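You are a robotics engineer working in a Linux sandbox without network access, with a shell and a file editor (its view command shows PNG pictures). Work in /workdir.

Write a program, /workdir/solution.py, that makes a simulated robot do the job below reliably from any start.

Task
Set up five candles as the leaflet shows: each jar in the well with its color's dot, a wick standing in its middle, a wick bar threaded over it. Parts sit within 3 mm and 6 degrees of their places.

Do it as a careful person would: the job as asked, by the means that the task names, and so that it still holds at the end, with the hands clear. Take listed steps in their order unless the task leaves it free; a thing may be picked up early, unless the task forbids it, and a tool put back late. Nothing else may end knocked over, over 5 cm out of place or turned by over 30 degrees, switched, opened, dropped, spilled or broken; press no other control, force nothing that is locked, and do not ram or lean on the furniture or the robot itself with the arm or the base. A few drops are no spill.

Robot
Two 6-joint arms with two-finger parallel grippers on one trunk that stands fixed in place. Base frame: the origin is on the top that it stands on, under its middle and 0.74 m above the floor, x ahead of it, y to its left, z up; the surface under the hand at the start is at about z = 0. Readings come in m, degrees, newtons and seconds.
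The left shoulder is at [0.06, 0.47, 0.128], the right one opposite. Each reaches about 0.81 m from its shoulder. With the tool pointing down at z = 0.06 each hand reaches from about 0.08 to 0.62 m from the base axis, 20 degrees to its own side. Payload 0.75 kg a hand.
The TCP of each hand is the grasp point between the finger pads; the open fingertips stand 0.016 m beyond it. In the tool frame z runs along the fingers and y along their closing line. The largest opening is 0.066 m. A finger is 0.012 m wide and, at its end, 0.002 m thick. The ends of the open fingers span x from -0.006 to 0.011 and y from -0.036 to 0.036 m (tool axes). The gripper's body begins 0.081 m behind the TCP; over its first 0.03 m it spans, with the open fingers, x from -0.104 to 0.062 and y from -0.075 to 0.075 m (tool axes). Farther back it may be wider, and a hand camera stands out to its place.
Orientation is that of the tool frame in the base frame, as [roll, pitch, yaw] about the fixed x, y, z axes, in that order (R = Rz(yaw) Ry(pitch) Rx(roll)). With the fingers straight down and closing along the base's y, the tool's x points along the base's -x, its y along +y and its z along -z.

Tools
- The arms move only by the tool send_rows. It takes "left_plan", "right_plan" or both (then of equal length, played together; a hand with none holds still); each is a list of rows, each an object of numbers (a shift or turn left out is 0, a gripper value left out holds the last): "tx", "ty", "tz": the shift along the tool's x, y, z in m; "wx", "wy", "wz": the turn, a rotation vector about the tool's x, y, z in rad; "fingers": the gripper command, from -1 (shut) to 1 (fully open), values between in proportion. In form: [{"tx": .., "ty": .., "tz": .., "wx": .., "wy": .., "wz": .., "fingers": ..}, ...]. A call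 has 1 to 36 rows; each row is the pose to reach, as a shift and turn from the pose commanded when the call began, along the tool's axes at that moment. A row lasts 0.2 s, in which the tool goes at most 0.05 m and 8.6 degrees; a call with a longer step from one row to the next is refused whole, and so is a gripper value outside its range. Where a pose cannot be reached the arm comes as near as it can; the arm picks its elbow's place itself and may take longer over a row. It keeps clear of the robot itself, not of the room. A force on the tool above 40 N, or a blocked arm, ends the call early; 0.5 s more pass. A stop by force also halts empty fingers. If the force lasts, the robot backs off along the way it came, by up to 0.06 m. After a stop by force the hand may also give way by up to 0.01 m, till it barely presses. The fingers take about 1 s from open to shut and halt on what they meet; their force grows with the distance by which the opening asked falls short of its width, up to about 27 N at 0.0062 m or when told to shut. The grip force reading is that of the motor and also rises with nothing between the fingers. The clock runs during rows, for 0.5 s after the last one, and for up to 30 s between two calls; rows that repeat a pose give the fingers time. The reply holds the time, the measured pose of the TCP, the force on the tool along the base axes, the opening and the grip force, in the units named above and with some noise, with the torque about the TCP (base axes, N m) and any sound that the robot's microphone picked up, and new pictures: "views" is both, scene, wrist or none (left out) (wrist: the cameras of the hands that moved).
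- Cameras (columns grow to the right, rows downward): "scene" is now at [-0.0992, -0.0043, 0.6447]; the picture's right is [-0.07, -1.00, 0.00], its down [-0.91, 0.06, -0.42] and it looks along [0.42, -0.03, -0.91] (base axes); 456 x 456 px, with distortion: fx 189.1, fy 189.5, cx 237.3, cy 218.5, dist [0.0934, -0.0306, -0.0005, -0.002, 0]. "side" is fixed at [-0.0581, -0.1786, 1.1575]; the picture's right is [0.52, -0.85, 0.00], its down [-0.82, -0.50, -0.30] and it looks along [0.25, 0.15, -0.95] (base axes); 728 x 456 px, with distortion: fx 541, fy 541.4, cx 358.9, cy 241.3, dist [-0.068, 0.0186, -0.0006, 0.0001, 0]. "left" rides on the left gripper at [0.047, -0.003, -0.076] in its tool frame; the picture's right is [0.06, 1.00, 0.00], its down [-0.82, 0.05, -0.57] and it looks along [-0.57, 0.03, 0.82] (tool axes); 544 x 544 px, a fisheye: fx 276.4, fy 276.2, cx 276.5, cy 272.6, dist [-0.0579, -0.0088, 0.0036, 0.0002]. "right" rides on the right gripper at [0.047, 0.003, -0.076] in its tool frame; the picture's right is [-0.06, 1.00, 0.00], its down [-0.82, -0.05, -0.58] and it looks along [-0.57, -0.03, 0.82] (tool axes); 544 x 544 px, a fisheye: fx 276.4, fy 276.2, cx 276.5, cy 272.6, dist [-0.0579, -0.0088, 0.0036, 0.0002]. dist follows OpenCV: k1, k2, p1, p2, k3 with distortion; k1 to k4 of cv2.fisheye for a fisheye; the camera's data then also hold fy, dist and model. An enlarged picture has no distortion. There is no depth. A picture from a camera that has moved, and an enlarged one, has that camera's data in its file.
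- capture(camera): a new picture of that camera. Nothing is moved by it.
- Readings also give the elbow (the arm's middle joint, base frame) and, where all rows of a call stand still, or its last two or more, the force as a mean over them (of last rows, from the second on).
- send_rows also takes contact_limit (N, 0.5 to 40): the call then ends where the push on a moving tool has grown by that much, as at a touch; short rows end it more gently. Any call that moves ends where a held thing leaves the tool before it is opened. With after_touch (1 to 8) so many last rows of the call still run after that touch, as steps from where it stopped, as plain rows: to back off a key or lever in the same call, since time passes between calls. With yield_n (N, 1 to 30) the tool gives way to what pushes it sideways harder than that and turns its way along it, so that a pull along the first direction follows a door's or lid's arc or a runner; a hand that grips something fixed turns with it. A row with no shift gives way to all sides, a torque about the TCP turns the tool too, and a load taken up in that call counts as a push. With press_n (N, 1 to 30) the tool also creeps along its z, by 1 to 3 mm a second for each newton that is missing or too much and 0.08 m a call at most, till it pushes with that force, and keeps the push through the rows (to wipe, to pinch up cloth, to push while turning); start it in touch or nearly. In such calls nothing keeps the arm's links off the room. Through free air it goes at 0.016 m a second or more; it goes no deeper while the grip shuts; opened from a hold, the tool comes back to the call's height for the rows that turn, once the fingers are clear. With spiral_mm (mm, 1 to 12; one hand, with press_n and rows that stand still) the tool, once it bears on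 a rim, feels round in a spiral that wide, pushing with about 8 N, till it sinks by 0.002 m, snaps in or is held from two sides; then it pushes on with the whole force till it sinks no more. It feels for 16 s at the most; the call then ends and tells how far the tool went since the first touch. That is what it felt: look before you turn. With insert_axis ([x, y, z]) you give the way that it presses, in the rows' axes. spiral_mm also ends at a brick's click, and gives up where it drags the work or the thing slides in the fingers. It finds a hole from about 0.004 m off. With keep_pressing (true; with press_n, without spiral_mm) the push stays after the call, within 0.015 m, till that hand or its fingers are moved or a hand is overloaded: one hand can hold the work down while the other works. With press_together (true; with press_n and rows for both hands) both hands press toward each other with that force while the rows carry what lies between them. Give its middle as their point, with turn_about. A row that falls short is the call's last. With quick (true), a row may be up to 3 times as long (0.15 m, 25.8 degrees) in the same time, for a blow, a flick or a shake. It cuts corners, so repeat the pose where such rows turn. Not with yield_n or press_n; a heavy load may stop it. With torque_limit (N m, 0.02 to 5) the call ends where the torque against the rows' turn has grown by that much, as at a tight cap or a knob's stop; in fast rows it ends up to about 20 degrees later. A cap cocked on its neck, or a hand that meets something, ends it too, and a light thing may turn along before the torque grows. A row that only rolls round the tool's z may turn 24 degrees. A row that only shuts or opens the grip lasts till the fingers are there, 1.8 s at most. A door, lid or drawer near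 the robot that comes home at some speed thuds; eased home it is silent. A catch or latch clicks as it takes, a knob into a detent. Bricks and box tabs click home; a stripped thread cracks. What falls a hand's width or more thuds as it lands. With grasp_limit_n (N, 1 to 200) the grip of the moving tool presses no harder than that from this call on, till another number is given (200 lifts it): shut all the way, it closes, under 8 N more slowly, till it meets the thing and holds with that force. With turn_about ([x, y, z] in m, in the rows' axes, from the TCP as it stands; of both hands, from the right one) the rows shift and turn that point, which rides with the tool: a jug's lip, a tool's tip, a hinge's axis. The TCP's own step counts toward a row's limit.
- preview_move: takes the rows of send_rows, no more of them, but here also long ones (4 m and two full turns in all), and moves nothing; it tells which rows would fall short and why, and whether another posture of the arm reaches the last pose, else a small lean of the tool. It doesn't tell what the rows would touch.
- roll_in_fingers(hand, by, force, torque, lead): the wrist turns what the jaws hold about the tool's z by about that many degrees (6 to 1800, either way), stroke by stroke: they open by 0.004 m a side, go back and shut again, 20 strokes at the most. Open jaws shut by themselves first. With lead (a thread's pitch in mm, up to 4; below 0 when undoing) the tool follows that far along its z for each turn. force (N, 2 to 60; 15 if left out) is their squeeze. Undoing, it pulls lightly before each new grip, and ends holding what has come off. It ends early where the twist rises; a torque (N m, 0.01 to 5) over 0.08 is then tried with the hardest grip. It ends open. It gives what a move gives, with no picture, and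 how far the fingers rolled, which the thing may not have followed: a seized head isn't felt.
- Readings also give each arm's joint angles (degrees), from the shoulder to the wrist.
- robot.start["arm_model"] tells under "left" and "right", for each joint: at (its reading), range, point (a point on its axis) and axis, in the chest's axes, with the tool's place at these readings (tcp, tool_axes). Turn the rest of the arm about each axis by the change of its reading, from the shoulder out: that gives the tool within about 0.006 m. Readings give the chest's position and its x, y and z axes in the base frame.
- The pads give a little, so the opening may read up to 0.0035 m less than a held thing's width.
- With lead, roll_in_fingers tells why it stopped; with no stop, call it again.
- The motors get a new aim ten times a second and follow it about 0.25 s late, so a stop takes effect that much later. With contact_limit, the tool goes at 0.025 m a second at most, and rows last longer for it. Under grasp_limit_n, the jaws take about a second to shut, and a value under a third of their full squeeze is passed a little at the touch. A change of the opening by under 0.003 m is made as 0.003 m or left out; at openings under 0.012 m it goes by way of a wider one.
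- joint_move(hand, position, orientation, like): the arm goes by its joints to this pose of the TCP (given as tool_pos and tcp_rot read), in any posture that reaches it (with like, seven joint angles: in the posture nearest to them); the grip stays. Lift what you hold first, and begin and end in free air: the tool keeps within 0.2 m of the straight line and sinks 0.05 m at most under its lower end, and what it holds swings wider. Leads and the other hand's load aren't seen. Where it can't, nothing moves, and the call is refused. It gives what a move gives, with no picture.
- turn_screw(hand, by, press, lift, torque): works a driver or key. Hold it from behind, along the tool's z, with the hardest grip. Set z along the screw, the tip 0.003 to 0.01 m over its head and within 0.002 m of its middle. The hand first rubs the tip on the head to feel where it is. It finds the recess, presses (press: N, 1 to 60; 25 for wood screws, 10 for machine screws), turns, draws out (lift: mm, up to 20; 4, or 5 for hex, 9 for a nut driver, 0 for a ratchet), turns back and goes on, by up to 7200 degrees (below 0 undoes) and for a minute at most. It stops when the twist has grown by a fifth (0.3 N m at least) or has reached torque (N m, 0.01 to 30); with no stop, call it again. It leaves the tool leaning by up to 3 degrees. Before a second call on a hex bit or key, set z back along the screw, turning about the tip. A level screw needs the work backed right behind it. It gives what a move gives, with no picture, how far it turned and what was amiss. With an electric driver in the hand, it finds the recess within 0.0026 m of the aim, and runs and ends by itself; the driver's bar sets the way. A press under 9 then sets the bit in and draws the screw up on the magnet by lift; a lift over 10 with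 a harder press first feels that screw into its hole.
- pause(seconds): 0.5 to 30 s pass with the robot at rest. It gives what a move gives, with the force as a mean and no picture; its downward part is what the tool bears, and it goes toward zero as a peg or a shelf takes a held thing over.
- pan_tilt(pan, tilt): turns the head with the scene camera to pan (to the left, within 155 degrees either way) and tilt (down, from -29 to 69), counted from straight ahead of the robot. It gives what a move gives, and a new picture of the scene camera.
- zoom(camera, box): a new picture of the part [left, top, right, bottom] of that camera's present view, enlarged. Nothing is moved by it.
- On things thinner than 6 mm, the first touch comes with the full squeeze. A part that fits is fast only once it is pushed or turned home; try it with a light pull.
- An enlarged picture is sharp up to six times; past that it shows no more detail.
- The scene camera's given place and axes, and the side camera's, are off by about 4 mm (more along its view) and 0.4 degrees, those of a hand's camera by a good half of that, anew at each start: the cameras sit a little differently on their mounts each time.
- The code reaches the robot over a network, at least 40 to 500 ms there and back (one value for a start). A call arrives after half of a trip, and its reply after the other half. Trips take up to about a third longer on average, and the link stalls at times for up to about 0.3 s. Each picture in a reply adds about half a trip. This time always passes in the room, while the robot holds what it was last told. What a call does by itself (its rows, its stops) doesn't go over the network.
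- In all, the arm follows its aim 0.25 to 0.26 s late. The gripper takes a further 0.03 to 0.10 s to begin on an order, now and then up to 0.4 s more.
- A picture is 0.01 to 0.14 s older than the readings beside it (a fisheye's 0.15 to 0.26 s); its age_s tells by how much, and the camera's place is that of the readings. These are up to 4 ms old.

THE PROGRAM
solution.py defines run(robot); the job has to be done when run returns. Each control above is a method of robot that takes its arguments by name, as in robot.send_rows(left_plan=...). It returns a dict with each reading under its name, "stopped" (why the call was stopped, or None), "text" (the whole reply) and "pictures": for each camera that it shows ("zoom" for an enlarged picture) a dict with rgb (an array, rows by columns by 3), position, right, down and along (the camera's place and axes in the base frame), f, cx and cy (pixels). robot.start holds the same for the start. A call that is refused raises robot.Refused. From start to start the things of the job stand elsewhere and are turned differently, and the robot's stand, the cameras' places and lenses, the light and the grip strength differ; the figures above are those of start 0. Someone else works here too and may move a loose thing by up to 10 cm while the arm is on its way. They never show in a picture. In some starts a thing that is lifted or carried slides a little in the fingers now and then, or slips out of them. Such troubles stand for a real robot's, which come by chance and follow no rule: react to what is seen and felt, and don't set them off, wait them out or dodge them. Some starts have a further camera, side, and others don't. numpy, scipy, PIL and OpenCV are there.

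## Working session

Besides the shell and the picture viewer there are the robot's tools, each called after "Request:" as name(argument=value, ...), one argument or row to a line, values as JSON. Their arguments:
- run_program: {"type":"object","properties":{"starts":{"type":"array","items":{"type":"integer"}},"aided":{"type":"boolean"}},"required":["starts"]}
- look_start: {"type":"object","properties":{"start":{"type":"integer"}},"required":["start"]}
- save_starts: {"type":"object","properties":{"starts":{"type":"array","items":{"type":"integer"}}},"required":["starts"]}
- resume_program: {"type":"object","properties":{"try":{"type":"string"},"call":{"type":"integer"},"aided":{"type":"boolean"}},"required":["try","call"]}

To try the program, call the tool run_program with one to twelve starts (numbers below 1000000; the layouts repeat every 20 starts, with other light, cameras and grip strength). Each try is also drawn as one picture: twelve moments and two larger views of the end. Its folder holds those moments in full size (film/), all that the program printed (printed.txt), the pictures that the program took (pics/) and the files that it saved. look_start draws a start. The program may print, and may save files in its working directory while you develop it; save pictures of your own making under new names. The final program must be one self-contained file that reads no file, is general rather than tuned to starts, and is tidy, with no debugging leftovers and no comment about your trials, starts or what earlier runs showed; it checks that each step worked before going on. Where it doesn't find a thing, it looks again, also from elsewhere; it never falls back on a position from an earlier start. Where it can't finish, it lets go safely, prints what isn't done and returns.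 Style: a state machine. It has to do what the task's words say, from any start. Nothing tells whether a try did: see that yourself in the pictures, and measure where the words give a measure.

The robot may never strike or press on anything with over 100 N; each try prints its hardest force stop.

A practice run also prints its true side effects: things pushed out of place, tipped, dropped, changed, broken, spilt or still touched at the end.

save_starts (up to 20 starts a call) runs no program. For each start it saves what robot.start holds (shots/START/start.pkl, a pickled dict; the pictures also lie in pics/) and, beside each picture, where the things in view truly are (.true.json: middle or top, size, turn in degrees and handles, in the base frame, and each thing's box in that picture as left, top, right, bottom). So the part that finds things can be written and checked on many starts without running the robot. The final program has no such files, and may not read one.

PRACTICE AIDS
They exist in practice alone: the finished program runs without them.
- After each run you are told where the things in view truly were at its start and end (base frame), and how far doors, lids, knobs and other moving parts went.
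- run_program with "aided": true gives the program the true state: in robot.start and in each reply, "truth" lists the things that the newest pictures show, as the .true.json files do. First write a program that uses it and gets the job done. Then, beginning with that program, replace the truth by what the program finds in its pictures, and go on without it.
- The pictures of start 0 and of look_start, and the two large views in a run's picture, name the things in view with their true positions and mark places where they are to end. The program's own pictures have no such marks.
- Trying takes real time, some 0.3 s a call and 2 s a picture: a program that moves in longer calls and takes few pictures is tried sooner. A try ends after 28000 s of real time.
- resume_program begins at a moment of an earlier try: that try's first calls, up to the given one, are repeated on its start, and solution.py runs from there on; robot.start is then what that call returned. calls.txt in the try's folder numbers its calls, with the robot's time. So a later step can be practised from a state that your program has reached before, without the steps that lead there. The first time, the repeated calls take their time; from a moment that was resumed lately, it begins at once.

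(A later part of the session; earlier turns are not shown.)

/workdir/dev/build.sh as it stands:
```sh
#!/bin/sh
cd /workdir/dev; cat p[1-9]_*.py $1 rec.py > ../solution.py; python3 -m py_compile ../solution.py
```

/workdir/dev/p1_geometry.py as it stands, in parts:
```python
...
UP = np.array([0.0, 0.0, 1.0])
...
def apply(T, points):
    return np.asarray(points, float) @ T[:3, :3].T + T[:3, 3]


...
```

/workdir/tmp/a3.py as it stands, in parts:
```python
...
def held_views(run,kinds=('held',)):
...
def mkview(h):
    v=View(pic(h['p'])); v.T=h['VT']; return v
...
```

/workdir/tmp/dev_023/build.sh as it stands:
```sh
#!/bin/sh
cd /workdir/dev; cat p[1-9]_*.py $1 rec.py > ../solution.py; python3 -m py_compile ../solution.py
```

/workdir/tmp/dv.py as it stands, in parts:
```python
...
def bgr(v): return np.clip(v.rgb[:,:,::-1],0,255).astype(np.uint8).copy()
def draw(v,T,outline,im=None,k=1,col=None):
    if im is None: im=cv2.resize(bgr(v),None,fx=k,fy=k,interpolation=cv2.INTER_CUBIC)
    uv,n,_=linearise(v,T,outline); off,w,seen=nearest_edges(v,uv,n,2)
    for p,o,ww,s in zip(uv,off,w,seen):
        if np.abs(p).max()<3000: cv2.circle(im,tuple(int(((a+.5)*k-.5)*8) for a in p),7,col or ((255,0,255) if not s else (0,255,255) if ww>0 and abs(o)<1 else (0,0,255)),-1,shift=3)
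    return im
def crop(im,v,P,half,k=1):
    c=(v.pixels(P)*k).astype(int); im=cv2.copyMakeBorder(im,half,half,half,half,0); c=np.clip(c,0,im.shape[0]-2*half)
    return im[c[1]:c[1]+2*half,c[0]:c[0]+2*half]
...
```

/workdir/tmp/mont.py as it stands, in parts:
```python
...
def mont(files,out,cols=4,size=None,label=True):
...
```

```bash
cd /workdir && cat dev/p7_plan.py && cat tmp/show.py tmp/c1.py tmp/a3.py dev/rec.py dev/x_askew.py
```

```text
# ---------------------------------------------------------------- planning

STAND_OFF = 0.035

# An arm takes a part with the tool at the pose grasp in the part's frame, and brings it to the pose goal.
Move = namedtuple('Move', 'cost arm part tilt grasp goal', defaults=[np.inf] + [None] * 5)


def cheapest(moves):
    return min(moves, key=lambda move: move.cost, default=Move())


class Space:
    """The free room among some things."""

    def __init__(self, things):
        self.blocks = np.array([block for thing in things for block in thing.blocks()], np.float32).T

    def gap(self, points):
        """The least distance from the points to any of the things."""
        x, y, cos, sin, length, width, rounding, top = self.blocks
        px, py, pz = points.T.astype(np.float32)[:, :, None]
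        along, across = np.abs((px - x) * cos + (py - y) * sin), np.abs((py - y) * cos - (px - x) * sin)
        aside = np.hypot(np.maximum(along - length, 0), np.maximum(across - width, 0)) - rounding
        return float(np.hypot(np.maximum(aside, 0), np.maximum(pz - top, 0)).min())

    def room(self, arm, T, points):
        """The gap left by the forearm and by points that go with the tool at T, and by the hand to its own arm."""
        wrist, rail = apply(T, (0, 0, -0.2)), apply(T, RAIL) - arm.shoulder
        rail[:, 2] = np.maximum(rail[:, 2] - 0.03, 0)
        reach = np.array([0, 0.06, 0.12]) * (arm.stretch(T) > 0.45)
        forearm = wrist + reach[:, None] * unit(arm.shoulder - wrist)
        return min(self.gap(apply(T, points)), self.gap(forearm) - 0.035, np.linalg.norm(rail, axis=1).min() - 0.095)

    def hold(self, arm, part, T, rise, grip, limit=np.inf, lifts=(0,)):
        """The cost and the tool's pose of the best way to have the part at T in a grip and to rise from there.

        lifts: by how much the hand may stay higher than the grip asks, so as to keep clear of things.
        """
        points, options, best = hand_points(part.opening), [], (limit, None)
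        for angle in part.turns:
            tool = T @ pose(R=about('z', angle)) @ grip
            heights = apply(tool, points)[:, 2]
            lift, stretch = max(part.hover - heights.min(), 0), max(arm.stretch(tool), arm.stretch(raised(tool, rise)))
            twisted = abs(wrap(heading(-tool[:3, 0]) - heading(tool[:3, 3] - arm.shoulder)))
            body_height = heights[points[:, 2] < -0.05].min() + lift
            if stretch < 0.588 and twisted < 165 and lift < 0.008 and body_height > 0.022:
                effort = (twisted / 100) ** 2 + (max(stretch - 0.53, 0) / 0.04) ** 2 + ((180 - lean(tool)) / 28) ** 2
                options += [(effort + more / 0.001, raised(tool, lift + more)) for more in lifts if lift + more < 0.008]
        for effort, tool in sorted(options, key=lambda option: option[0]):
            if effort >= best[0]:
                break
            room = self.room(arm, tool, points)
            cost = effort + (max(0.022 - room, 0) / 0.008) ** 2
            if room > 0.004 and cost < best[0]:
                back = arm.backed(tool, part.clear + STAND_OFF)
                stations = (tool, raised(tool, rise), back)
                if self.room(arm, back, points) > 0.01 and all(arm.solve(T) is not None for T in stations):
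                    best = (cost, tool)
        return best if best[1] is not None else (np.inf, None)

    def route(self, arm, goal, points, floor):
        """Poses that lead to the goal, short, clear of things and as low as the height floor allows."""
        def room(T):
            return min(self.room(arm, T, points), apply(T, points)[:, 2].min() + 0.008)

        def spare(T):
            return room(T) + 0.003 - min([0.022] + [there + 0.4 * apart(T[:3, 3], end) for end, there in ends])

        start = arm.tool
        a, b, ends = start[:3, 3], goal[:3, 3], [(T[:3, 3], room(T)) for T in (start, goal)]
        first, last = heading(a - arm.shoulder), heading(b - arm.shoulder)
        vias = [(t, arm.shoulder + about('z', first + t * (last - first)) @ (radius, 0, 0))
                for t in (0.2, 0.5, 0.8) for radius in (0.2, 0.26, 0.33, 0.4, 0.47)]
        heights = np.arange(max(min(a[2], b[2]), floor), max(a[2], b[2], 0.26) + 0.02, 0.02)
        options = [(3 * z + (apart(a, b) if via is None else 0.03 + apart(a, via) + apart(via, b)), z, t, via)
                   for z in heights for t, via in [(0, None)] + vias]
        best = (-0.012, None)
        for _, z, t, via in sorted(options, key=lambda option: option[0]):
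            poses = [arm.drawn_in(raised(T, max(z - T[2, 3], 0))) for T in (start, goal)] + [goal]
            if via is not None:
                near = start if t < 0.4 else goal
                R = about('z', heading(via - arm.shoulder) - heading(near[:3, 3] - arm.shoulder)) @ near[:3, :3]
                poses.insert(1, arm.drawn_in(pose((*via[:2], max(z, a[2] + t * (b[2] - a[2]))), R)))
            if min(map(spare, poses)) > best[0]:
                least = min((spare(arm.true(q)) for q in arm.path(poses, 0.02)), default=-1)
                if least > 0:
                    return poses
                best = max(best, (least, poses), key=lambda item: item[0])
        if best[1] is None:
            raise Trouble('no free way')
        return best[1]


class Planner:
    """Finds out which arm can move a part in which grip."""

    def __init__(self, table, arms, failures):
        self.table, self.arms, self.failures = table, arms, failures

    def space(self, part, T):
        """The room for a hand that has a part at T. With a bar, it may reach into the jar below."""
        return Space(thing for thing in self.table.things if thing is not part and not (
            isinstance(part, Bar) and isinstance(thing, Jar) and apart(thing.place, T[:3, 3]) < JAR_R))

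    def rise(self, part, T):
        """How far a part has to be lifted from T to be free."""
        return max(part.entry - T[2, 3], 0.02) if self.table.on_slate(part.middle(T)) else 0.02

    def direct(self, part, start, goal, limit=np.inf):
        """The cheapest move of a part from one pose to another in one grip, if it costs less than the limit."""
        best, here, there = Move(), self.space(part, start), self.space(part, goal)
        for tilt, roll, grip in part.grips(lean(start) > 45):
            for arm in self.arms:
                cost = 0.7 * abs(roll) + 3 * self.failures[part.name, arm.side, tilt]
                first, tool = here.hold(arm, part, start, self.rise(part, start), grip, limit - cost, (0, 0.003, 0.006))
                if tool is not None:
                    closed = inv(part.between_pads(inv(tool) @ start))
                    cost += first + there.hold(arm, part, goal, self.rise(part, goal), closed, limit - cost - first)[0]
                    if cost < limit:
                        best, limit = Move(cost, arm, part, tilt, inv(start) @ tool, goal), cost
        return best

    def spots(self, part, near):
        """Upright poses on the bare table where a part may be put down: near a place, and between the arms."""
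        space, radius = self.space(part, pose()), max(part.boxes[0][0], part.boxes[0][2])
        places = [(place, space.gap(place[None]) - radius)
                  for place in grid(np.arange(0.1, 0.47, 0.02), np.arange(-0.4, 0.41, 0.02), [0])]
        places = [(place, min(room, 0.04)) for place, room in places
                  if room > 0.015 and self.table.is_bare(place, radius)]
        chosen = []
        for count, distance in ((4, lambda place: apart(place, near)),
                                (11, lambda place: max(apart(place, arm.shoulder) for arm in self.arms))):
            for place, _ in sorted(places, key=lambda item: distance(item[0]) - 3 * item[1]):
                if len(chosen) < count and all(apart(place, other) > 0.05 for other in chosen):
                    chosen.append(place)
        return [pose(place, about('z', heading(place - arm.shoulder)))
                for place in chosen for arm in self.arms[:1 if len(part.turns) > 2 else 2]]

    def aside(self, part, away_from=None):
        """A move that stands a part on the bare table, or else lays it where it can be stood up."""
        best = Move()
        spots = [spot for spot in self.spots(part, part.place)
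                 if away_from is None or apart(spot[:3, 3], away_from.place) > 0.13]
        for spot in spots:
            best = cheapest([best, self.direct(part, part.T, spot, best.cost)])
        if best.arm is None and part.lying:
            for place in (spot[:3, 3] for spot in spots):
                for arm in self.arms:
                    spot = part.resting(place, heading(arm.shoulder - place), part.flat)
                    if self.space(part, spot).gap(apply(spot, part.points)) > 0.015:
                        best = cheapest([best, self.relay(part, spot, pose(place), best.cost)])
        return best

    def relay(self, part, spot, goal, limit):
        """The first of two moves that bring a part to a goal by way of a spot, with the cost of both."""
        rest = self.direct(part, spot, goal, limit - 3).cost + 3
        move = self.direct(part, part.T, spot, 2 * (limit - rest)) if rest < limit else Move()
        return move._replace(cost=rest + move.cost / 2)

    def toward(self, parts, seat):
        """The best move that brings one of some parts to a seat, or on its way there."""
        best, standing = Move(), [part for part in parts if not part.lying]
        for part in standing:
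            best = cheapest([best, self.direct(part, part.T, seat, best.cost)])
        for part in standing if best.cost > 7 else []:
            for spot in self.spots(part, part.place):
                best = cheapest([best, self.relay(part, spot, seat, best.cost)])
        return best if best.arm else cheapest(self.aside(part) for part in parts if part.lying)

    def clearing(self, parts):
        """A move that takes a loose neighbour away from one of some parts."""
        pairs = [(apart(part.place, other.place), part, other) for part in parts for other in self.table.loose]
        moves = (self.aside(other, part) for distance, part, other in sorted(pairs, key=lambda pair: pair[0])
                 if other is not part and distance < 0.11)
        return next((move for move in moves if move.arm), Move())


from dv import *
def fm(a,k=1,d=1): return '['+' '.join(f'{x*k:.{d}f}' for x in np.ravel(a))+']'
def tw(x): return fm(x[:3],1000)+fm(np.degrees(x[3:]))
def ps(T): return fm(T[:3,3],1000)+f' lean{lean(T):.1f} yaw{heading(T[:3,0]):.0f}'
def lines(run):
    log=read_log(run); out=[]; c=0; f=''
    for i,(n,k,r) in enumerate(log[1:],1):
        if n!='note':
            c+=1
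            if isinstance(r,dict):
                for p in r['pictures'].values(): f=(p['file'] or '').split('/')[-1][:3]
                if r.get('stopped'): out.append((c,'STOP',r['stopped']))
            else: out.append((c,'REFUSED',r))
            continue
        t=r[0]
        if t=='state': s=str(r[1:])
        elif t=='settle': s=f'{r[1]} {tw(r[2])}'
        elif t=='slate': s=f'p{f} q{r[2]:.2f} n{r[3]} {tw(r[4])}'
        elif t in('near','held'): s=f'p{f} q{r[1]:.2f} {tw(way(r[3],r[2]))} lean{lean(r[2]):.1f}'+(f' open{r[4]*1000:.1f}' if len(r)>4 else '')
        elif t=='find': s=f'p{f} '+' '.join(f'q{q:.2f} {tw(way(r[2],T))}' for q,T in r[1])
        elif t=='align': s=tw(r[1])
        elif t=='down': s=f'{r[1]*1000:.1f} {tw(r[2])} lag{fm(np.degrees(r[3]),1,2)}'
        elif t=='check': s=f'p{f} q{r[1]:.2f} {tw(r[2])}'
        elif t=='plan': s=f'{r[1]} {r[2]} cost{r[3]:.1f} tilt{180-lean(r[4]):.0f} at{fm(r[4][:3,3],1000,0)} goal{fm(r[5][:3,3],1000,0)}'
        elif t=='lose': s=f'p{f} {r[1]} {ps(r[2])} -> '+' '.join(n+ps(T) for n,T in r[3])+f' missing{r[4]}'
        elif t=='gripped': s=f'{r[1]*1000:.1f}'
        elif t in('view','survey','sent'): continue
        else: s=f'p{f} '+' '.join(ps(x) if getattr(x,'shape',0)==(4,4) else tw(x) if getattr(x,'shape',0)==(6,) else fm(x,1000) if isinstance(x,np.ndarray) else f'{x:.4g}' if isinstance(x,(float,np.floating)) else str(x) for x in r[1:])
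        out.append((c,t,s))
    return out
if __name__=='__main__':
    a=sys.argv; lo,hi=(int(a[2]),int(a[3])) if len(a)>3 else (0,1e9); only=a[4].split(',') if len(a)>4 else None
    for c,t,s in lines(a[1]):
        if lo<=c<=hi and (only is None or t in only or t.isupper()): print(c,t,s)
from a3 import *
run=sys.argv[1]; kinds=tuple(sys.argv[2].split(',')); calls=list(map(int,sys.argv[3:]))
log=read_log(run); slate=[r for n,k,r in log[1:] if n=='note' and r[0]=='survey'][0][1]
ims=[]
for h in held_views(run,kinds):
    if h['call'] in calls:
        v=mkview(h); n=h['note']
        seat=slate@pose((0,well_place(0)[1],Wick.seat))
        T=n[3] if n[0]=='tip' else pose(seat[:3,3]+n[2][:3],turn(n[2][3:])@seat[:3,:3])
        k=4; im=cv2.resize(bgr(v),None,fx=k,fy=k,interpolation=cv2.INTER_CUBIC)
        im=draw(v,T,wick_outline,im=im,k=k)
        im=crop(im,v,seat[:3,3]+0.05*UP,260,k).copy(); cv2.putText(im,str(h['call']),(5,25),0,0.8,(255,255,255),2); ims.append(im)
mont(ims,'a.png',3,460)
from show import *
def held_views(run,kinds=('held',)):
    log=read_log(run); c=0; out=[]; tr=None
    for n,k,r in log[1:]:
        if n=='note':
            if r[0]=='state': name=r[2]; side=r[3]; st=r[1]
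            if r[0]=='view': VT,mount,op=r[1:4]
            if r[0] in kinds: out.append(dict(call=c,name=name,side=side,state=st,p=p,VT=VT,mount=mount,opening=op,note=r,truth=tr))
            continue
        c+=1
        if isinstance(r,dict) and r['pictures']: p=list(r['pictures'].values())[0]; tr=r.get('truth')
    return out
def mkview(h):
    v=View(pic(h['p'])); v.T=h['VT']; return v
if __name__=='__main__':
    ims=[]
    for h in held_views(sys.argv[1]):
        if h['call'] in map(int,sys.argv[2:]):
            v=mkview(h); o={'wick':wick_outline,'bar':bar_outline}.get(h['name'],jar_outline)
            im=draw(v.tinted() if o is jar_outline else v,h['note'][2],o,im=cv2.resize(bgr(v),None,fx=2,fy=2,interpolation=cv2.INTER_CUBIC),k=2)
            ims.append(im[150:790,230:870])
    mont(ims,'a.png',2,640)


import pickle as _pickle, traceback as _tb
class Recorder:
    def __init__(self, robot):
        self._robot, self._log, self.start, self.Refused = robot, [], robot.start, robot.Refused
        self._log.append(('start', {}, dict(robot.start)))
    def __getattr__(self, name):
        def call(**k):
            try: r = getattr(self._robot, name)(**k)
            except self.Refused as e:
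                self._log.append((name, k, str(e))); raise
            self._log.append((name, k, {**r, 'pictures': {c: {a: b for a, b in p.items() if a != 'rgb'} for c, p in (r.get('pictures') or {}).items()}}))
            return r
        return call
    def note(self, *a): self._log.append(('note', {}, a))
_inner = run
def run(robot):
    r = Recorder(robot)
    try: _inner(r)
    except Exception: print(_tb.format_exc()[-900:])
    finally: _pickle.dump(r._log, open('log.pkl', 'wb'))

_rel=Job.release; _seen=set()
def release(self):
    if isinstance(self.part,Wick) and self.task[1] not in _seen:
        w=self.task[1]; _seen.add(w)
        jar=self.table.placed[Jar,w]; d=about('z',[0,180,90,-90,0][w])@unit((self.arm.shoulder-jar.place)*(1,1,0))
        self.bring(raised(self.target,0.012),0.04)
        self.target[:2,3]=jar.place[:2]+[0.0023,0.0023,0.0025,0.0025,0.005][w]*d[:2]
        self.align(raised(self.target,0.004),0.003)
        self.arm.sink(self.height(),self.held[:3,3])
    return _rel(self)
Job.release=release
```

```bash
cd /workdir && sh dev/build.sh && cd tmp && python3 show.py 038_start73 300 400 | cut -c1-170 | head -70; cat dv.py
```

```text
303 slate p337 q0.27 n36 [0.1 -0.1 -0.3][-0.0 -0.0 -0.0]
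303 near p337 q1.00 [0.8 0.2 -0.9][0.4 -0.0 0.0] lean0.4
305 slate p339 q0.08 n11 [0.1 0.0 -0.1][0.0 -0.0 0.0]
305 near p339 q1.00 [-0.0 0.2 -1.3][0.1 0.1 0.0] lean0.2
305 state ('take', 'wick', 'right', 1)
305 settle 0 [-0.3 0.3 -2.0][-0.2 -0.0 -0.0]
306 settle 0 [1.2 -0.2 0.0][0.0 0.2 -0.2]
307 settle 1 [0.2 0.5 -0.1][0.0 0.2 0.0]
308 gripped 2.2
308 state ('lift', 'wick', 'right', 1)
310 slate p344 q0.14 n18 [0.2 0.2 -0.3][-0.0 -0.0 -0.0]
310 held p344 q0.89 [0.1 -0.3 1.0][-0.3 -0.2 -0.0] lean0.6 open2.2
310 state ('carry', 'wick', 'right', 1)
312 state ('insert_wick', 'wick', 'right', 1)
313 slate p347 q0.88 n135 [0.3 -0.3 0.2][-0.1 -0.1 0.1]
313 held p347 q0.85 [0.2 0.2 -1.4][0.2 -0.1 -0.0] lean0.9 open2.2
313 jar p347 0.9623 [1.0 0.7 -0.4][0.3 0.0 0.0]
315 slate p349 q0.74 n114 [-0.2 -0.0 0.1][-0.0 -0.1 0.1]
315 held p349 q0.86 [0.0 -0.2 1.0][-0.2 -0.1 0.0] lean0.2 open2.2
315 settle 0 [1.2 2.4 -14.1][0.2 0.1 0.1]
316 settle 1 [-1.4 -3.0 0.5][0.1 0.1 0.1]
317 settle 2 [-0.3 -0.4 0.9][0.7 -0.2 0.1]
318 slate p352 q0.70 n108 [0.0 0.0 -0.2][-0.0 -0.1 0.0]
318 held p352 q0.83 [-0.1 -0.1 0.5][-0.0 0.2 -0.0] lean0.8 open2.2
318 align [0.2 -0.2 0.1][0.7 -0.3 0.1]
320 slate p354 q0.69 n106 [-0.0 -0.1 -0.2][-0.0 -0.1 0.1]
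320 held p354 q0.86 [0.1 0.0 -0.2][-0.0 -0.2 0.0] lean1.4 open2.2
320 down 0.0 [0.1 0.7 1.0][-1.3 0.4 -0.0] lag[-0.01 -0.25 0.28 -0.01 -0.54 0.09]
320 foot p354 [0.3 1.1 8.0]
320 state ('release', 'wick', 'right', 1)
321 settle 0 [1.5 3.3 -2.7][0.1 -0.1 0.1]
322 settle 1 [-0.6 -0.0 0.7][0.2 -0.0 0.1]
323 slate p357 q0.69 n107 [0.1 -0.2 -0.1][-0.0 -0.1 0.1]
323 held p357 q0.80 [-0.2 -0.1 0.1][-0.1 0.2 -0.0] lean0.3 open2.2
323 align [-0.3 -0.0 0.6][0.2 -0.2 0.1]
326 state ('check', 'wick', 'right', 1)
327 slate p361 q0.86 n133 [0.2 -0.3 0.2][0.0 -0.1 0.0]
327 check p361 q0.97 [2.0 2.3 -0.0][22.3 -10.6 0.3]
329 slate p364 q0.95 n147 [-0.0 -0.2 -0.2][-0.0 -0.1 -0.0]
329 check p364 q0.97 [1.6 1.9 0.3][22.2 -10.5 0.3]
329 lose p364 wick [268.3 -22.5 15.7] lean0.0 yaw60 -> wick[268.0 -23.2 16.0] lean24.6 yaw-2 missing0
329 state ('choose', 'wick', 'right', 1)
330 plan wick right cost6.3 tilt27 at[253 -54 92] goal[266 -25 16]
330 state ('approach', 'wick', 'right', 1)
333 slate p368 q0.86 n133 [0.1 0.4 0.1][0.0 0.0 -0.0]
333 check p368 q0.71 [-8.0 11.5 2.6][25.9 -9.8 0.3]
333 near p368 q0.71 [-9.5 9.6 2.3][3.7 0.6 0.4] lean27.8
333 state ('choose', 'wick', 'right', 1)
334 plan wick right cost6.4 tilt25 at[245 -50 92] goal[266 -25 16]
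334 state ('approach', 'wick', 'right', 1)
337 slate p372 q0.59 n78 [0.3 0.2 -0.3][0.0 0.1 0.0]
337 check p372 q0.94 [3.6 2.3 -0.6][22.6 -10.2 0.3]
337 near p372 q0.94 [11.6 -9.2 -3.2][-3.4 -0.3 -0.4] lean24.7
337 state ('choose', 'wick', 'right', 1)
338 plan wick right cost6.6 tilt28 at[256 -55 91] goal[266 -25 16]
338 state ('approach', 'wick', 'right', 1)
340 slate p375 q0.86 n115 [0.2 0.1 -0.0][-0.0 0.2 0.0]
340 check p375 q0.39 [2.3 2.4 2.2][20.3 -17.0 0.3]
340 near p375 q0.39 [-1.3 0.1 2.8][-2.2 -6.6 -1.5] lean26.4
340 lose p375 wick [270.0 -22.8 15.1] lean24.7 yaw-2 -> bar[336.3 206.0 -0.3] lean0.0 yaw5 missing1
340 state ('choose', 'wick', 'right', 1)
341 state ('survey', 'wick', 'right', 1)
347 state ('calibrate', 'wick', 'right', 1)
347 state ('scan', 'wick', 'right', 1)
347 state ('choose', 'wick', 'right', 1)
348 plan wick right cost6.5 tilt29 at[257 -56 91] goal[266 -25 16]
348 state ('approach', 'wick', 'right', 1)
352 slate p387 q0.85 n113 [0.4 0.0 -0.2][-0.0 0.1 0.0]
352 check p387 q0.46 [8.3 7.2 7.0][17.9 -30.2 0.3]
352 near p387 q0.46 [4.0 5.1 7.4][-4.6 -19.3 -4.4] lean35.1
import sys,json,glob,pickle,time
src=''.join(open(f).read() for f in sorted(glob.glob('/workdir/dev/p[1-9]_*.py')))
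exec(compile(src,'prog','exec'))
from mont import mont
from truth import truth
np.set_printoptions(precision=2,suppress=True,linewidth=200)
def load(f):
    f=f[:-4] if f.endswith('.png') else f
    p=json.load(open(f+'.json')); p['rgb']=cv2.imread(f+'.png')[:,:,::-1].copy(); return p
def bgr(v): return np.clip(v.rgb[:,:,::-1],0,255).astype(np.uint8).copy()
def draw(v,T,outline,im=None,k=1,col=None):
    if im is None: im=cv2.resize(bgr(v),None,fx=k,fy=k,interpolation=cv2.INTER_CUBIC)
    uv,n,_=linearise(v,T,outline); off,w,seen=nearest_edges(v,uv,n,2)
    for p,o,ww,s in zip(uv,off,w,seen):
        if np.abs(p).max()<3000: cv2.circle(im,tuple(int(((a+.5)*k-.5)*8) for a in p),7,col or ((255,0,255) if not s else (0,255,255) if ww>0 and abs(o)<1 else (0,0,255)),-1,shift=3)
    return im
def crop(im,v,P,half,k=1):
    c=(v.pixels(P)*k).astype(int); im=cv2.copyMakeBorder(im,half,half,half,half,0); c=np.clip(c,0,im.shape[0]-2*half)
    return im[c[1]:c[1]+2*half,c[0]:c[0]+2*half]
def read_log(run):
    run=sorted(glob.glob(f'/workdir/runs/{run}*'),key=len)[0]
    log=pickle.load(open(run+'/log.pkl','rb')); files=[f for f in sorted(glob.glob(run+'/pics/*.png'),key=lambda f:int(f.split('/')[-1].split('_')[0])) if '/000_' not in f]
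    for n,k,r in log[1:]:
        if isinstance(r,dict):
            for c,p in r['pictures'].items():
                f=files.pop(0) if files else None; p['file']=f
                assert f is None or f.endswith(c+'.png'),(f,c)
    return log
def pic(p): return p if 'rgb' in p else {**p,'rgb':cv2.imread(p['file'])[:,:,::-1].copy()}
class Start:
    def __init__(s,log): s.start=log[0][2]
    def capture(s,camera): return s.start
```

```bash
cd /workdir && cat dev/p2_view.py && sed -n 1,110p dev/p3_parts.py
```

```text
# ---------------------------------------------------------------- pictures

class View:
    """A picture, its lens and the pose T of its camera."""

    def __init__(self, picture):
        self.rgb = np.asarray(picture['rgb'], np.float32)
        self.smooth = cv2.GaussianBlur(self.rgb, (0, 0), 0.8)
        axes = np.column_stack([picture['right'], picture['down'], picture['along']])
        self.given = pose(picture['position'], Rotation.from_matrix(axes).as_matrix())
        self.T = self.given
        self.f = np.array([picture['f'], picture.get('fy', picture['f'])])
        self.c = np.array([picture['cx'], picture['cy']])
        self.model, self.dist = picture.get('model'), picture.get('dist')
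        self.usable = np.zeros(self.rgb.shape[:2], np.uint8)
        self.usable[2:-2, 2:-2] = 1
        if self.model == 'fisheye':
            rows, columns = np.indices(self.usable.shape)
            self.usable[np.hypot(columns - self.c[0], rows - self.c[1]) > 0.96 * self.f[0]] = 0

    def project(self, points):
        """The pixels of points given in the camera's frame."""
        x, y, z = np.moveaxis(np.asarray(points, float), -1, 0)
        if self.model == 'fisheye':
            r = np.maximum(np.hypot(x, y), 1e-9)
            angle = np.minimum(np.arctan2(r, z), 1.6)
            gain = angle * np.polyval(np.r_[self.dist[::-1], 1], angle ** 2) / r
            u, v = x * gain, y * gain
        else:
            u, v = x / np.maximum(z, 1e-3), y / np.maximum(z, 1e-3)
            if self.model:
                k1, k2, p1, p2, k3 = self.dist
                s = np.minimum(u * u + v * v, 3.0)
                gain = 1 + s * (k1 + s * (k2 + s * k3))
                u, v = (u * gain + 2 * p1 * u * v + p2 * (s + 2 * u * u),
                        v * gain + p1 * (s + 2 * v * v) + 2 * p2 * u * v)
        return np.stack([u, v], -1) * self.f + self.c

    def pixels(self, points):
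        return self.project(apply(inv(self.T), points))

    def at_height(self, point, z):
        """The point at the height z that the picture shows in the same place as the point given."""
        ray = point - self.T[:3, 3]
        return point + ray * (z - point[2]) / ray[2]

    def sees(self, uv):
        return sample(self.usable, uv, cv2.INTER_NEAREST) > 0

    def paint(self, name):
        """1 where the picture has the named colour, else 0."""
        hue, saturation, value = cv2.split(cv2.cvtColor(self.smooth / 255, cv2.COLOR_RGB2HSV))
        (hue0, hue1), (saturation0, saturation1), (value0, value1) = PAINTS[name]
        return (((hue - hue0) % 360 <= hue1 - hue0) & (saturation >= saturation0) & (saturation <= saturation1)
                & (value >= value0) & (value <= value1) & (self.usable > 0)).astype(np.float32)

    def tinted(self):
        """The view with the slate's grey taken out, so that only coloured things have edges."""
        view, grey = copy.copy(self), unit(SLATE_GREY).astype(np.float32)
        view.smooth = self.smooth - (self.smooth @ grey)[..., None] * grey
        return view

    def cover(self, bodies, margin):
        """True where the picture has the hulls of some sets of points."""
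        mask = np.zeros_like(self.usable)
        for points in bodies:
            points = apply(inv(self.T), points)
            if points[:, 2].max() > 0.01:
                hull = cv2.convexHull(np.clip(self.project(points), -5000, 5000).astype(np.int32))
                cv2.fillConvexPoly(mask, hull, 1)
                cv2.polylines(mask, [hull], True, 1, 2 * margin)
        return mask > 0

    def without(self, bodies, margin=3, openings=()):
        """The view that leaves out of account what lies behind some bodies, but for their openings."""
        view = copy.copy(self)
        view.usable = self.usable * (self.cover(openings, 1) | ~self.cover(bodies, margin))
        return view


def sample(image, uv, mode=cv2.INTER_LINEAR):
    flat = np.asarray(uv, np.float32).reshape(-1, 2)
    rows = np.resize(flat, (len(flat) // 1000 + 1, 1000, 2))
    values = cv2.remap(image, rows, None, mode).reshape((-1,) + image.shape[2:])
    return values[:len(flat)].reshape(np.shape(uv)[:-1] + image.shape[2:])


def edge_field(image, usable, blur):
    """How surely an edge runs through each pixel, as a vector at twice the edge's angle."""
    gx, gy = cv2.Sobel(image, -1, 1, 0) / 8, cv2.Sobel(image, -1, 0, 1) / 8
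    a, b = (gx * gx - gy * gy).sum(-1), 2 * (gx * gy).sum(-1)
    weight = cv2.erode(usable.astype(np.uint8), np.ones((3, 3))) / (np.hypot(a, b) + 16)
    return cv2.GaussianBlur(np.dstack([a * weight, b * weight]), (0, 0), blur)


def doubled(normals):
    return np.c_[normals[:, 0] ** 2 - normals[:, 1] ** 2, 2 * normals[:, 0] * normals[:, 1]]


class Overhead:
    """The level plane at height z as a view shows it; rows run along x, columns along y."""

    def __init__(self, view, z, step):
        self.step = step
        xs, ys = (np.arange(*TABLE_AREA[:, i], step) for i in (0, 1))
        self.points = grid(xs, ys, [z]).reshape(len(xs), len(ys), 3)
        self.uv = view.pixels(self.points)
        self.usable = view.sees(self.uv)

    def take(self, image):
        return sample(image, self.uv)

    def gather(self, field, points, weights):
        """At each place, the weighted sum of the field at the points that lie so far from it."""
        cells = np.rint(points[:, :2] / self.step).astype(int)
        half = np.abs(cells).max(0)
        kernel = np.zeros(2 * half + 1, np.float32)
        np.add.at(kernel, tuple((cells + half).T), weights)
        return cv2.filter2D(field.astype(np.float32), -1, kernel, borderType=cv2.BORDER_CONSTANT)

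    def peaks(self, score, yaws, least, spacing, most):
        """The poses on the table at which score(yaw), a map, is highest."""
        maps = np.array([score(yaw) for yaw in yaws])
        best, found = maps.max(0), []
        while len(found) < most and best.max() > least:
            cell = np.unravel_index(np.argmax(best), best.shape)
            found.append(pose(self.points[cell] * (1, 1, 0), about('z', yaws[np.argmax(maps[:, cell[0], cell[1]])])))
            best[np.linalg.norm(self.points - self.points[cell], axis=-1) < spacing] = -1
        return found


# ---------------------------------------------------------------- fitting outlines to pictures
# An outline is a function of the eye's place in the thing's own frame.
# It gives the points on the edges to be seen from there, and the edges' directions.

def ring(centre, radius, count, start=0.0, end=2 * np.pi):
    angles = start + (np.arange(count) + 0.5) / count * (end - start)
    out = np.c_[np.cos(angles), np.sin(angles), np.zeros(count)]
    return np.asarray(centre) + radius * out, np.cross(UP, out)


def line(a, b, count):
    a, b = np.asarray(a, float), np.asarray(b, float)
    return a + (np.arange(count)[:, None] + 0.5) / count * (b - a), np.tile(unit(b - a), (count, 1))


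def join(edges):
    return np.vstack([e[0] for e in edges]), np.vstack([e[1] for e in edges])


def mounted(M, outline):
    """The outline of a thing in a frame in which it has the pose M."""
    def moved(eye):
        points, tangents = outline(apply(inv(M), eye))
        return apply(M, points), tangents @ M[:3, :3].T
    return moved


def linearise(view, T, outline):
    """The outline's pixels, their normals, and how the pixels move with a twist of T."""
    M = inv(view.T) @ T
    points, tangents = outline(inv(M)[:3, 3])
    uv = view.project(apply(M, points))
    along = unit(view.project(apply(M, points + 1e-4 * tangents)) - uv)
    slopes = [(view.project(apply(M @ twist(e), points)) - uv) / 1e-5 for e in np.eye(6) * 1e-5]
    return uv, np.c_[-along[:, 1], along[:, 0]], np.stack(slopes, -1)


def nearest_edges(view, uv, normals, reach):
    """How far along each normal an edge lies, how much it counts, and whether the place is in sight."""
    steps = np.arange(-reach - 1, reach + 1.01, 0.5)
    across = uv[:, None] + steps[None, :, None] * normals[:, None]
    along = np.c_[normals[:, 1], -normals[:, 0]][:, None]
    profile = sum(sample(view.smooth, across + k * along) for k in (-1, 0, 1)) / 3
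    slope = np.linalg.norm(profile[:, 2:] - profile[:, :-2], axis=-1)
    slope *= view.sees(across[:, 1:-1])
    before, here, after = slope[:, :-2], slope[:, 1:-1], slope[:, 2:]
    peak = (here >= before) & (here > after) & (here > 2) & (before > 0) & (after > 0)
    k = np.argmax(np.sqrt(here) * peak * np.exp(-0.5 * (steps[2:-2] / reach) ** 2), 1)
    i = np.arange(len(k))
    a, b, c = before[i, k], here[i, k], after[i, k]
    weight = peak[i, k] * np.minimum(b / 10, 1)
    offset = steps[k + 2] + 0.25 * (a - c) / np.minimum(a - 2 * b + c, -1e-6)
    return np.where(weight > 0, offset, 0), weight, view.sees(uv)


class Fit:
    """The pose T near a guess at which an outline lies on the edges in a view.

    spread tells how far the guess may be off, along and about the thing's axes.
    """

    def __init__(self, view, guess, outline, spread, reaches=(6, 4, 3, 2, 2), start=None):
        self.T = guess if start is None else start
        prior = np.diag(1 / np.asarray(spread, float) ** 2)
        for reach in reaches:
            uv, normals, slopes = linearise(view, self.T, outline)
            offset, weight, self.seen = nearest_edges(view, uv, normals, reach)
            A, x, moved = np.einsum('ni,nij->nj', normals, slopes), np.zeros(6), twist_of(inv(guess) @ self.T)
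            for scale in np.geomspace(reach, max(reach / 4, 0.6), 6):
                w = weight / (1 + ((offset - A @ x) / scale) ** 2) ** 2
                self.information = A.T @ (A * w[:, None])
                x = np.linalg.solve(self.information + prior, A.T @ (w * offset) - prior @ moved)
            self.T = self.T @ twist(x)
        self.matched = (weight > 0) & (np.abs(offset - A @ x) < 1) & self.seen
        self.quality = self.matched.sum() / max(self.seen.sum(), 0.3 * len(uv))
        self.merit = self.matched.sum() - (self.seen & ~self.matched).sum()

    @property
    def place(self):
        return self.T[:3, 3]


def locate(view, guess, outline, spread, moves, tries=1, blur=1.2, reaches=(3, 3, 2, 2)):
    """The best of the fits that start from those twists of a guess which lay the outline best on edges."""
    field, (uv, normals, slopes) = edge_field(view.smooth, view.usable, blur), linearise(view, guess, outline)
    wanted = doubled(normals) / len(uv)
    scores = np.concatenate([(sample(field, uv + np.einsum('nij,kj->kni', slopes, part)) * wanted).sum((1, 2))
                             for part in np.array_split(moves, 1 + len(moves) // 1000)])
    across = np.einsum('ni,nij->nj', normals, slopes)
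    metric, fits = across.T @ across / len(across), []
    for _ in range(tries):
        best = moves[np.argmax(scores)]
        fits.append(Fit(view, guess, outline, spread, reaches, guess @ twist(best)))
        scores[((moves - best) @ metric * (moves - best)).sum(1) < blur ** 2] = -np.inf
    return best_of(fits)


def best_of(fits):
    return max(fits, key=lambda fit: fit.merit)


def twists(**ranges):
    """All twists with shifts x, y, z and turns rx, ry, rz in given ranges: the reach to either side, the step."""
    axes = [ranges.get(name, (0, 1)) for name in ('x', 'y', 'z', 'rx', 'ry', 'rz')]
    return grid(*[step * np.arange(-round(reach / step), round(reach / step) + 1) for reach, step in axes])


# ---------------------------------------------------------------- the parts' looks

def well_place(index):
    return np.array([0, (2 - index) * WELL_PITCH, SLATE_TOP])


def slate_outline(eye):
    edges = []
    for index in range(5):
        edges += [ring(well_place(index), WELL_R, 48), ring(well_place(index) + (DOT_X, 0, 0), DOT_R, 20)]
    corners = np.array([(SLATE_NEAR, -SLATE_HALF, SLATE_TOP), (SLATE_FAR, -SLATE_HALF, SLATE_TOP),
                        (SLATE_FAR, SLATE_HALF, SLATE_TOP), (SLATE_NEAR, SLATE_HALF, SLATE_TOP)])
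    for a, b in zip(corners, np.roll(corners, -1, 0)):
        if (eye - a) @ np.cross(b - a, UP) < 0:
            edges.append(line(a, b, int(np.linalg.norm(b - a) / 0.006)))
    return join(edges)


def flanks(eye, radius, low, high, count):
    """The two edges of an upright cylinder, and the angles between which it faces the eye."""
    middle, half = np.arctan2(eye[1], eye[0]), np.arccos(radius / max(np.hypot(eye[0], eye[1]), radius))
    feet = [radius * np.array([np.cos(a), np.sin(a), 0]) for a in (middle - half, middle + half)]
    return [line(p + low * UP, p + high * UP, count) for p in feet], (middle - half, middle + half)


def bevel(eye, one, other, count, arc=()):
    """The outer edge of a band between two rings, each given by its radius and height."""
    (a, tangents), (b, _) = (ring(z * UP, radius, count, *arc) for radius, z in (one, other))
    outward = np.cross(tangents, eye - a) * np.sign(eye[2] - one[1])
    return np.where((outward * (a - b)).sum(1, keepdims=True) > 0, a, b), tangents


def jar_outline(eye, sunk=False):
    """sunk: the jar stands in a well, which hides its heel."""
    lip, heel = ((JAR_R - 0.0008, JAR_H), (JAR_R, JAR_H - 0.001)), ((JAR_R - 0.0013, 0), (JAR_R, 0.0019))
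    sides, facing = flanks(eye, JAR_R, 0.014 if sunk else 0.004, JAR_H - 0.012, 12)
    if eye[2] > JAR_H + 0.01:
        edges = [bevel(eye, *lip, 48), ring(JAR_H * UP, JAR_INNER, 48)]
    else:
        edges = [bevel(eye, *lip, 32, facing)]
    if np.hypot(eye[0], eye[1]) > 1.15 * JAR_R:
        edges += sides
        if not sunk:
            edges.append(bevel(eye, *heel, 32, facing) if eye[2] > -0.01 else bevel(eye, *heel, 48))
    return join(edges)


def wick_tip(eye):
    """The middle of a wick's round tip, and its axes as seen: across the stem, along it, toward the eye."""
    tip = (WICK_H - WICK_R) * UP
    across = unit(np.cross(UP, eye - tip))
    return tip, np.column_stack([across, unit(np.cross(eye - tip, across)), unit(eye - tip)])


def wick_outline(eye):
    tip, facing = wick_tip(eye)
    points, tangents = ring((0, 0, 0), WICK_R, 10, 0, np.pi)
    behind = np.arctan2(-eye[1], -eye[0])
    edges = [(tip + points @ facing.T, tangents @ facing.T),
             ring(TAB_H * UP, TAB_R, 24, behind + 0.45, behind + 2 * np.pi - 0.45)]
    if np.hypot(eye[0], eye[1]) > 0.012:
        edges += flanks(eye, WICK_R, 0.014, WICK_H - 0.004, 16)[0]
    return join(edges)


def bar_outline(eye):
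    edges = [ring(BAR_H * UP, HOLE_R, 12)]
    for side in (-1, 1):
        x, y = side * BAR_L, side * BAR_W
        edges += [line((-BAR_L, y, BAR_H), (BAR_L, y, BAR_H), 24), line((x, -BAR_W, BAR_H), (x, BAR_W, BAR_H), 8)]
        if side * eye[1] > BAR_W + 0.25 * eye[2]:
            edges.append(line((-0.027, y, BAR_FOOT), (0.027, y, BAR_FOOT), 12))
        if side * eye[0] > BAR_L + 0.25 * eye[2]:
            edges.append(line((x, -BAR_W, 0), (x, BAR_W, 0), 6))
    return join(edges)


def holder_outline(eye):
    corners = np.array([(-1, -1, 1), (1, -1, 1), (1, 1, 1), (-1, 1, 1)]) * (HOLDER_L, HOLDER_W, HOLDER_H)
    edges = []
    for a, b in zip(corners, np.roll(corners, -1, 0)):
        drop = HOLDER_H * UP if (eye - a) @ np.cross(b - a, UP) > 0 else 0
        edges.append(line(a - drop, b - drop, int(np.linalg.norm(b - a) / 0.005)))
    return join(edges)


# ---------------------------------------------------------------- finding things in a picture

def find_slate(view):
    plane, (points, tangents) = Overhead(view, SLATE_TOP, 0.002), slate_outline(UP)
    field = edge_field(plane.take(view.smooth), plane.usable, 1.2)

    def score(yaw):
        R = about('z', yaw)
        wanted = doubled(tangents @ R.T * (1, -1, 0)) / len(points)
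        return sum(plane.gather(field[..., k], points @ R.T, wanted[:, k]) for k in (0, 1))

    return [Fit(view, guess, slate_outline, [0.01, 0.01, 0.005, 0.007, 0.007, 0.05])
            for guess in plane.peaks(score, range(-40, 41, 2), 0.05, 1, 1)]


def find_blobs(view, colour):
    """The places on the table where the picture has a jar's colour all through a jar's room."""
    painted = view.paint(colour) + 0.45 * (view.usable == 0)
    planes = [Overhead(view, z, 0.002) for z in (0.004, JAR_H / 2, JAR_H - 0.004)]
    field = np.mean([plane.take(painted) for plane in planes], 0)
    disc = grid(*[np.arange(-JAR_R, JAR_R, 0.002)] * 2)
    disc = disc[np.hypot(*disc.T) < JAR_R]
    return planes[0].peaks(lambda yaw: planes[0].gather(field, disc, 1 / len(disc)), [0], 0.55, 0.05, 3)
```

```bash
cd /workdir/tmp && cat > d1.py <<'E'
from a3 import *
run=sys.argv[1]; calls=list(map(int,sys.argv[2:])); ims=[]
for h in held_views(run,('near',)):
    if h['call'] in calls:
        v=mkview(h); n=h['note']; k=4
        for T in (n[3],n[2]):
            im=cv2.resize(bgr(v),None,fx=k,fy=k,interpolation=cv2.INTER_CUBIC)
            im=draw(v,T,wick_outline,im=im,k=k)
            im=crop(im,v,apply(n[3],0.05*UP),230,k).copy(); cv2.putText(im,f"{h['call']} q{n[1]:.2f}",(5,25),0,0.8,(255,255,255),2); ims.append(im)
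mont(ims,'a.png',4,400)
E
python3 d1.py 038_start73 333 337 340 352; python3 show.py 038_start51 195 235 near,plan,check,lose| cut -c1-170; python3 show.py 038_start51 480 520 near,plan,check,lose| cut -c1-170
```

```text
209 check p239 q1.00 [-0.7 -1.2 3.4][-17.3 18.7 -0.0]
211 check p242 q1.00 [-0.8 -1.1 3.3][-17.2 18.7 -0.0]
211 lose p242 wick [261.6 -30.4 15.7] lean0.0 yaw60 -> wick[262.4 -30.0 19.0] lean25.4 yaw-3 missing0
212 plan wick left cost5.7 tilt29 at[289 -6 95] goal[263 -29 16]
217 check p248 q0.55 [-1.5 -1.9 3.9][-5.0 25.7 -0.0]
217 near p248 q0.55 [-0.6 -0.7 0.6][11.8 6.8 -3.0] lean26.2
217 lose p248 wick [262.4 -30.0 19.0] lean25.4 yaw-3 -> bar[439.7 -115.5 -0.4] lean0.0 yaw148 missing1
224 plan wick left cost5.7 tilt29 at[289 -6 95] goal[263 -29 16]
227 check p258 q0.57 [-1.0 -2.4 3.4][-5.7 25.0 -0.0]
227 near p258 q0.57 [-0.8 -1.0 0.1][11.2 6.6 -2.8] lean25.7
227 lose p258 wick [263.0 -30.2 18.9] lean25.1 yaw-3 -> bar[439.7 -115.5 -0.4] lean0.0 yaw148 missing1
234 plan wick left cost5.7 tilt29 at[289 -6 95] goal[263 -29 16]
483 check p518 q1.00 [-1.8 -1.0 -0.3][-0.1 -0.1 -0.0]
484 plan wick right cost4.5 tilt30 at[372 -381 89] goal[263 -357 16]
486 near p521 q0.89 [-2.4 2.4 -2.6][0.1 -0.4 -0.0] lean0.5
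488 near p523 q0.45 [0.7 -0.1 0.2][-0.1 0.3 -0.0] lean0.3
488 lose p523 wick [371.3 -378.3 3.6] lean0.0 yaw91 -> bar[439.7 -115.5 -0.4] lean0.0 yaw148 missing1
495 plan wick right cost4.5 tilt30 at[370 -382 89] goal[263 -357 16]
497 near p532 q0.97 [-0.7 3.0 -1.5][-0.1 -0.1 0.0] lean0.2
499 near p534 q0.48 [0.6 -0.2 -1.0][-0.1 0.1 0.0] lean0.1
499 lose p534 wick [371.5 -378.0 4.6] lean0.0 yaw91 -> bar[439.7 -115.5 -0.4] lean0.0 yaw148 missing1
506 plan wick right cost4.5 tilt30 at[368 -380 89] goal[263 -357 16]
508 near p543 q0.81 [1.5 1.7 -2.5][0.1 -0.4 0.0] lean0.4
510 near p545 q0.51 [0.7 0.1 -0.5][-0.0 0.2 -0.0] lean0.2
510 lose p545 wick [371.8 -378.0 3.2] lean0.0 yaw91 -> bar[439.7 -115.5 -0.4] lean0.0 yaw148 missing1
517 plan wick right cost4.5 tilt30 at[370 -382 89] goal[263 -357 16]
519 near p554 q0.92 [-0.7 3.1 -2.4][0.1 -0.4 -0.0] lean0.4
```

View /workdir/tmp/a.png

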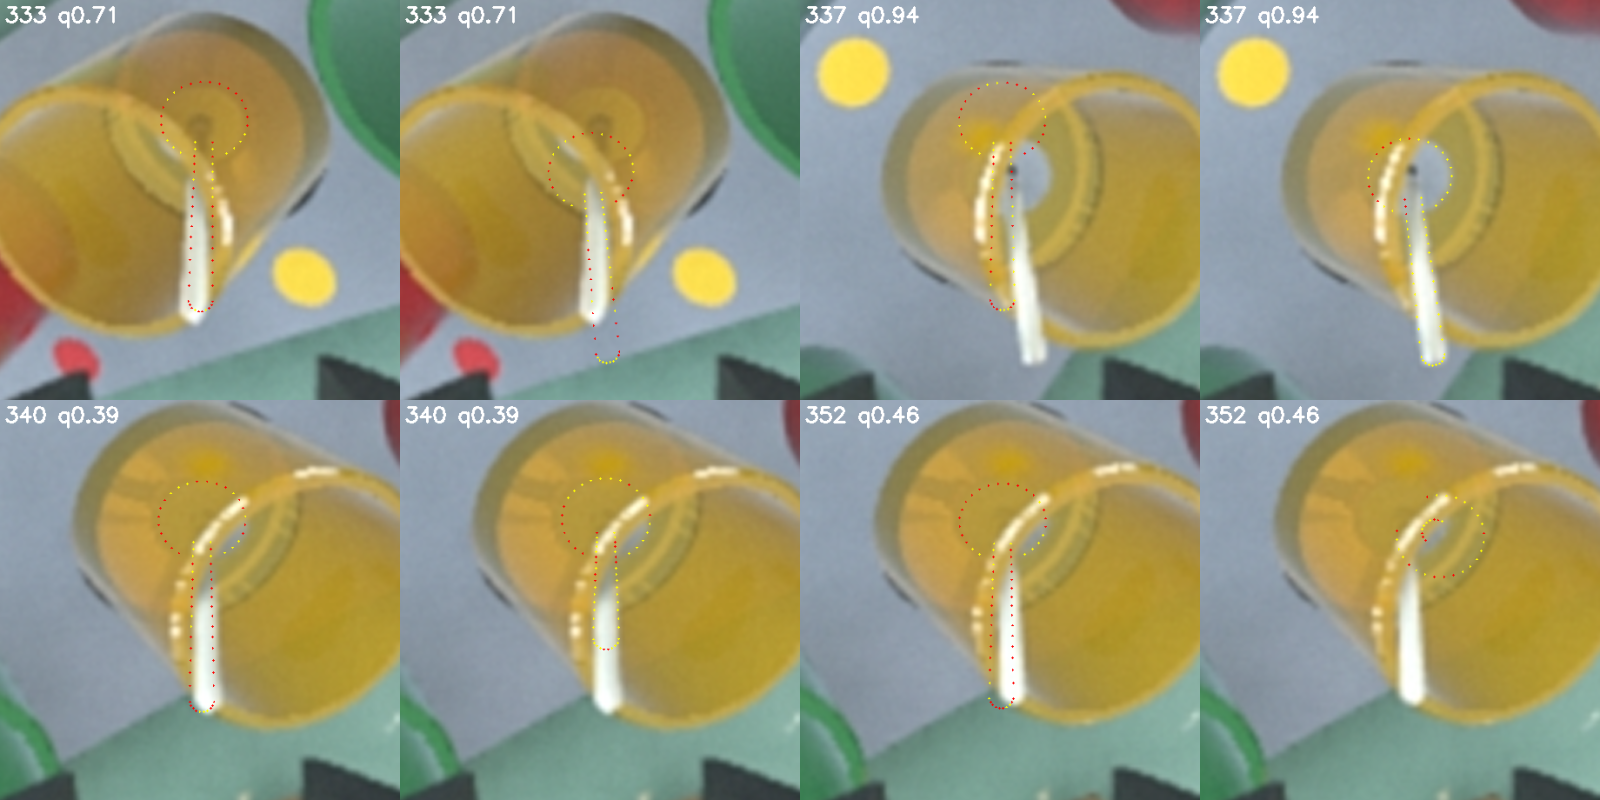

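```bash
cd /workdir/tmp && python3 d1.py 038_start51 217 486 488 499 510 521; python3 show.py 038_start51 517 560 near,plan,check,lose| cut -c1-170
```

```text
517 plan wick right cost4.5 tilt30 at[370 -382 89] goal[263 -357 16]
519 near p554 q0.92 [-0.7 3.1 -2.4][0.1 -0.4 -0.0] lean0.4
521 near p556 q0.68 [-0.0 -0.4 1.3][-0.3 0.3 0.0] lean0.4
551 check p586 q1.00 [3.6 1.2 0.5][-10.2 15.7 -0.0]
553 check p588 q1.00 [-4.7 -3.8 4.5][-16.1 25.2 -0.0]
553 lose p588 wick [258.8 -360.3 15.7] lean0.0 yaw30 -> wick[258.7 -360.6 20.2] lean29.9 yaw-4 missing0
554 plan wick right cost8.6 tilt30 at[295 -340 92] goal[263 -357 16]
557 check p592 q0.87 [-5.2 -4.1 4.4][-15.4 25.7 -0.0]
557 near p592 q0.87 [-0.6 -0.3 -0.0][0.7 0.5 -0.2] lean30.0
559 check p594 q0.85 [-5.9 -5.1 3.1][-15.3 26.1 -0.0]
559 near p594 q0.85 [-0.7 -0.9 -1.4][0.2 0.3 -0.1] lean30.2
```

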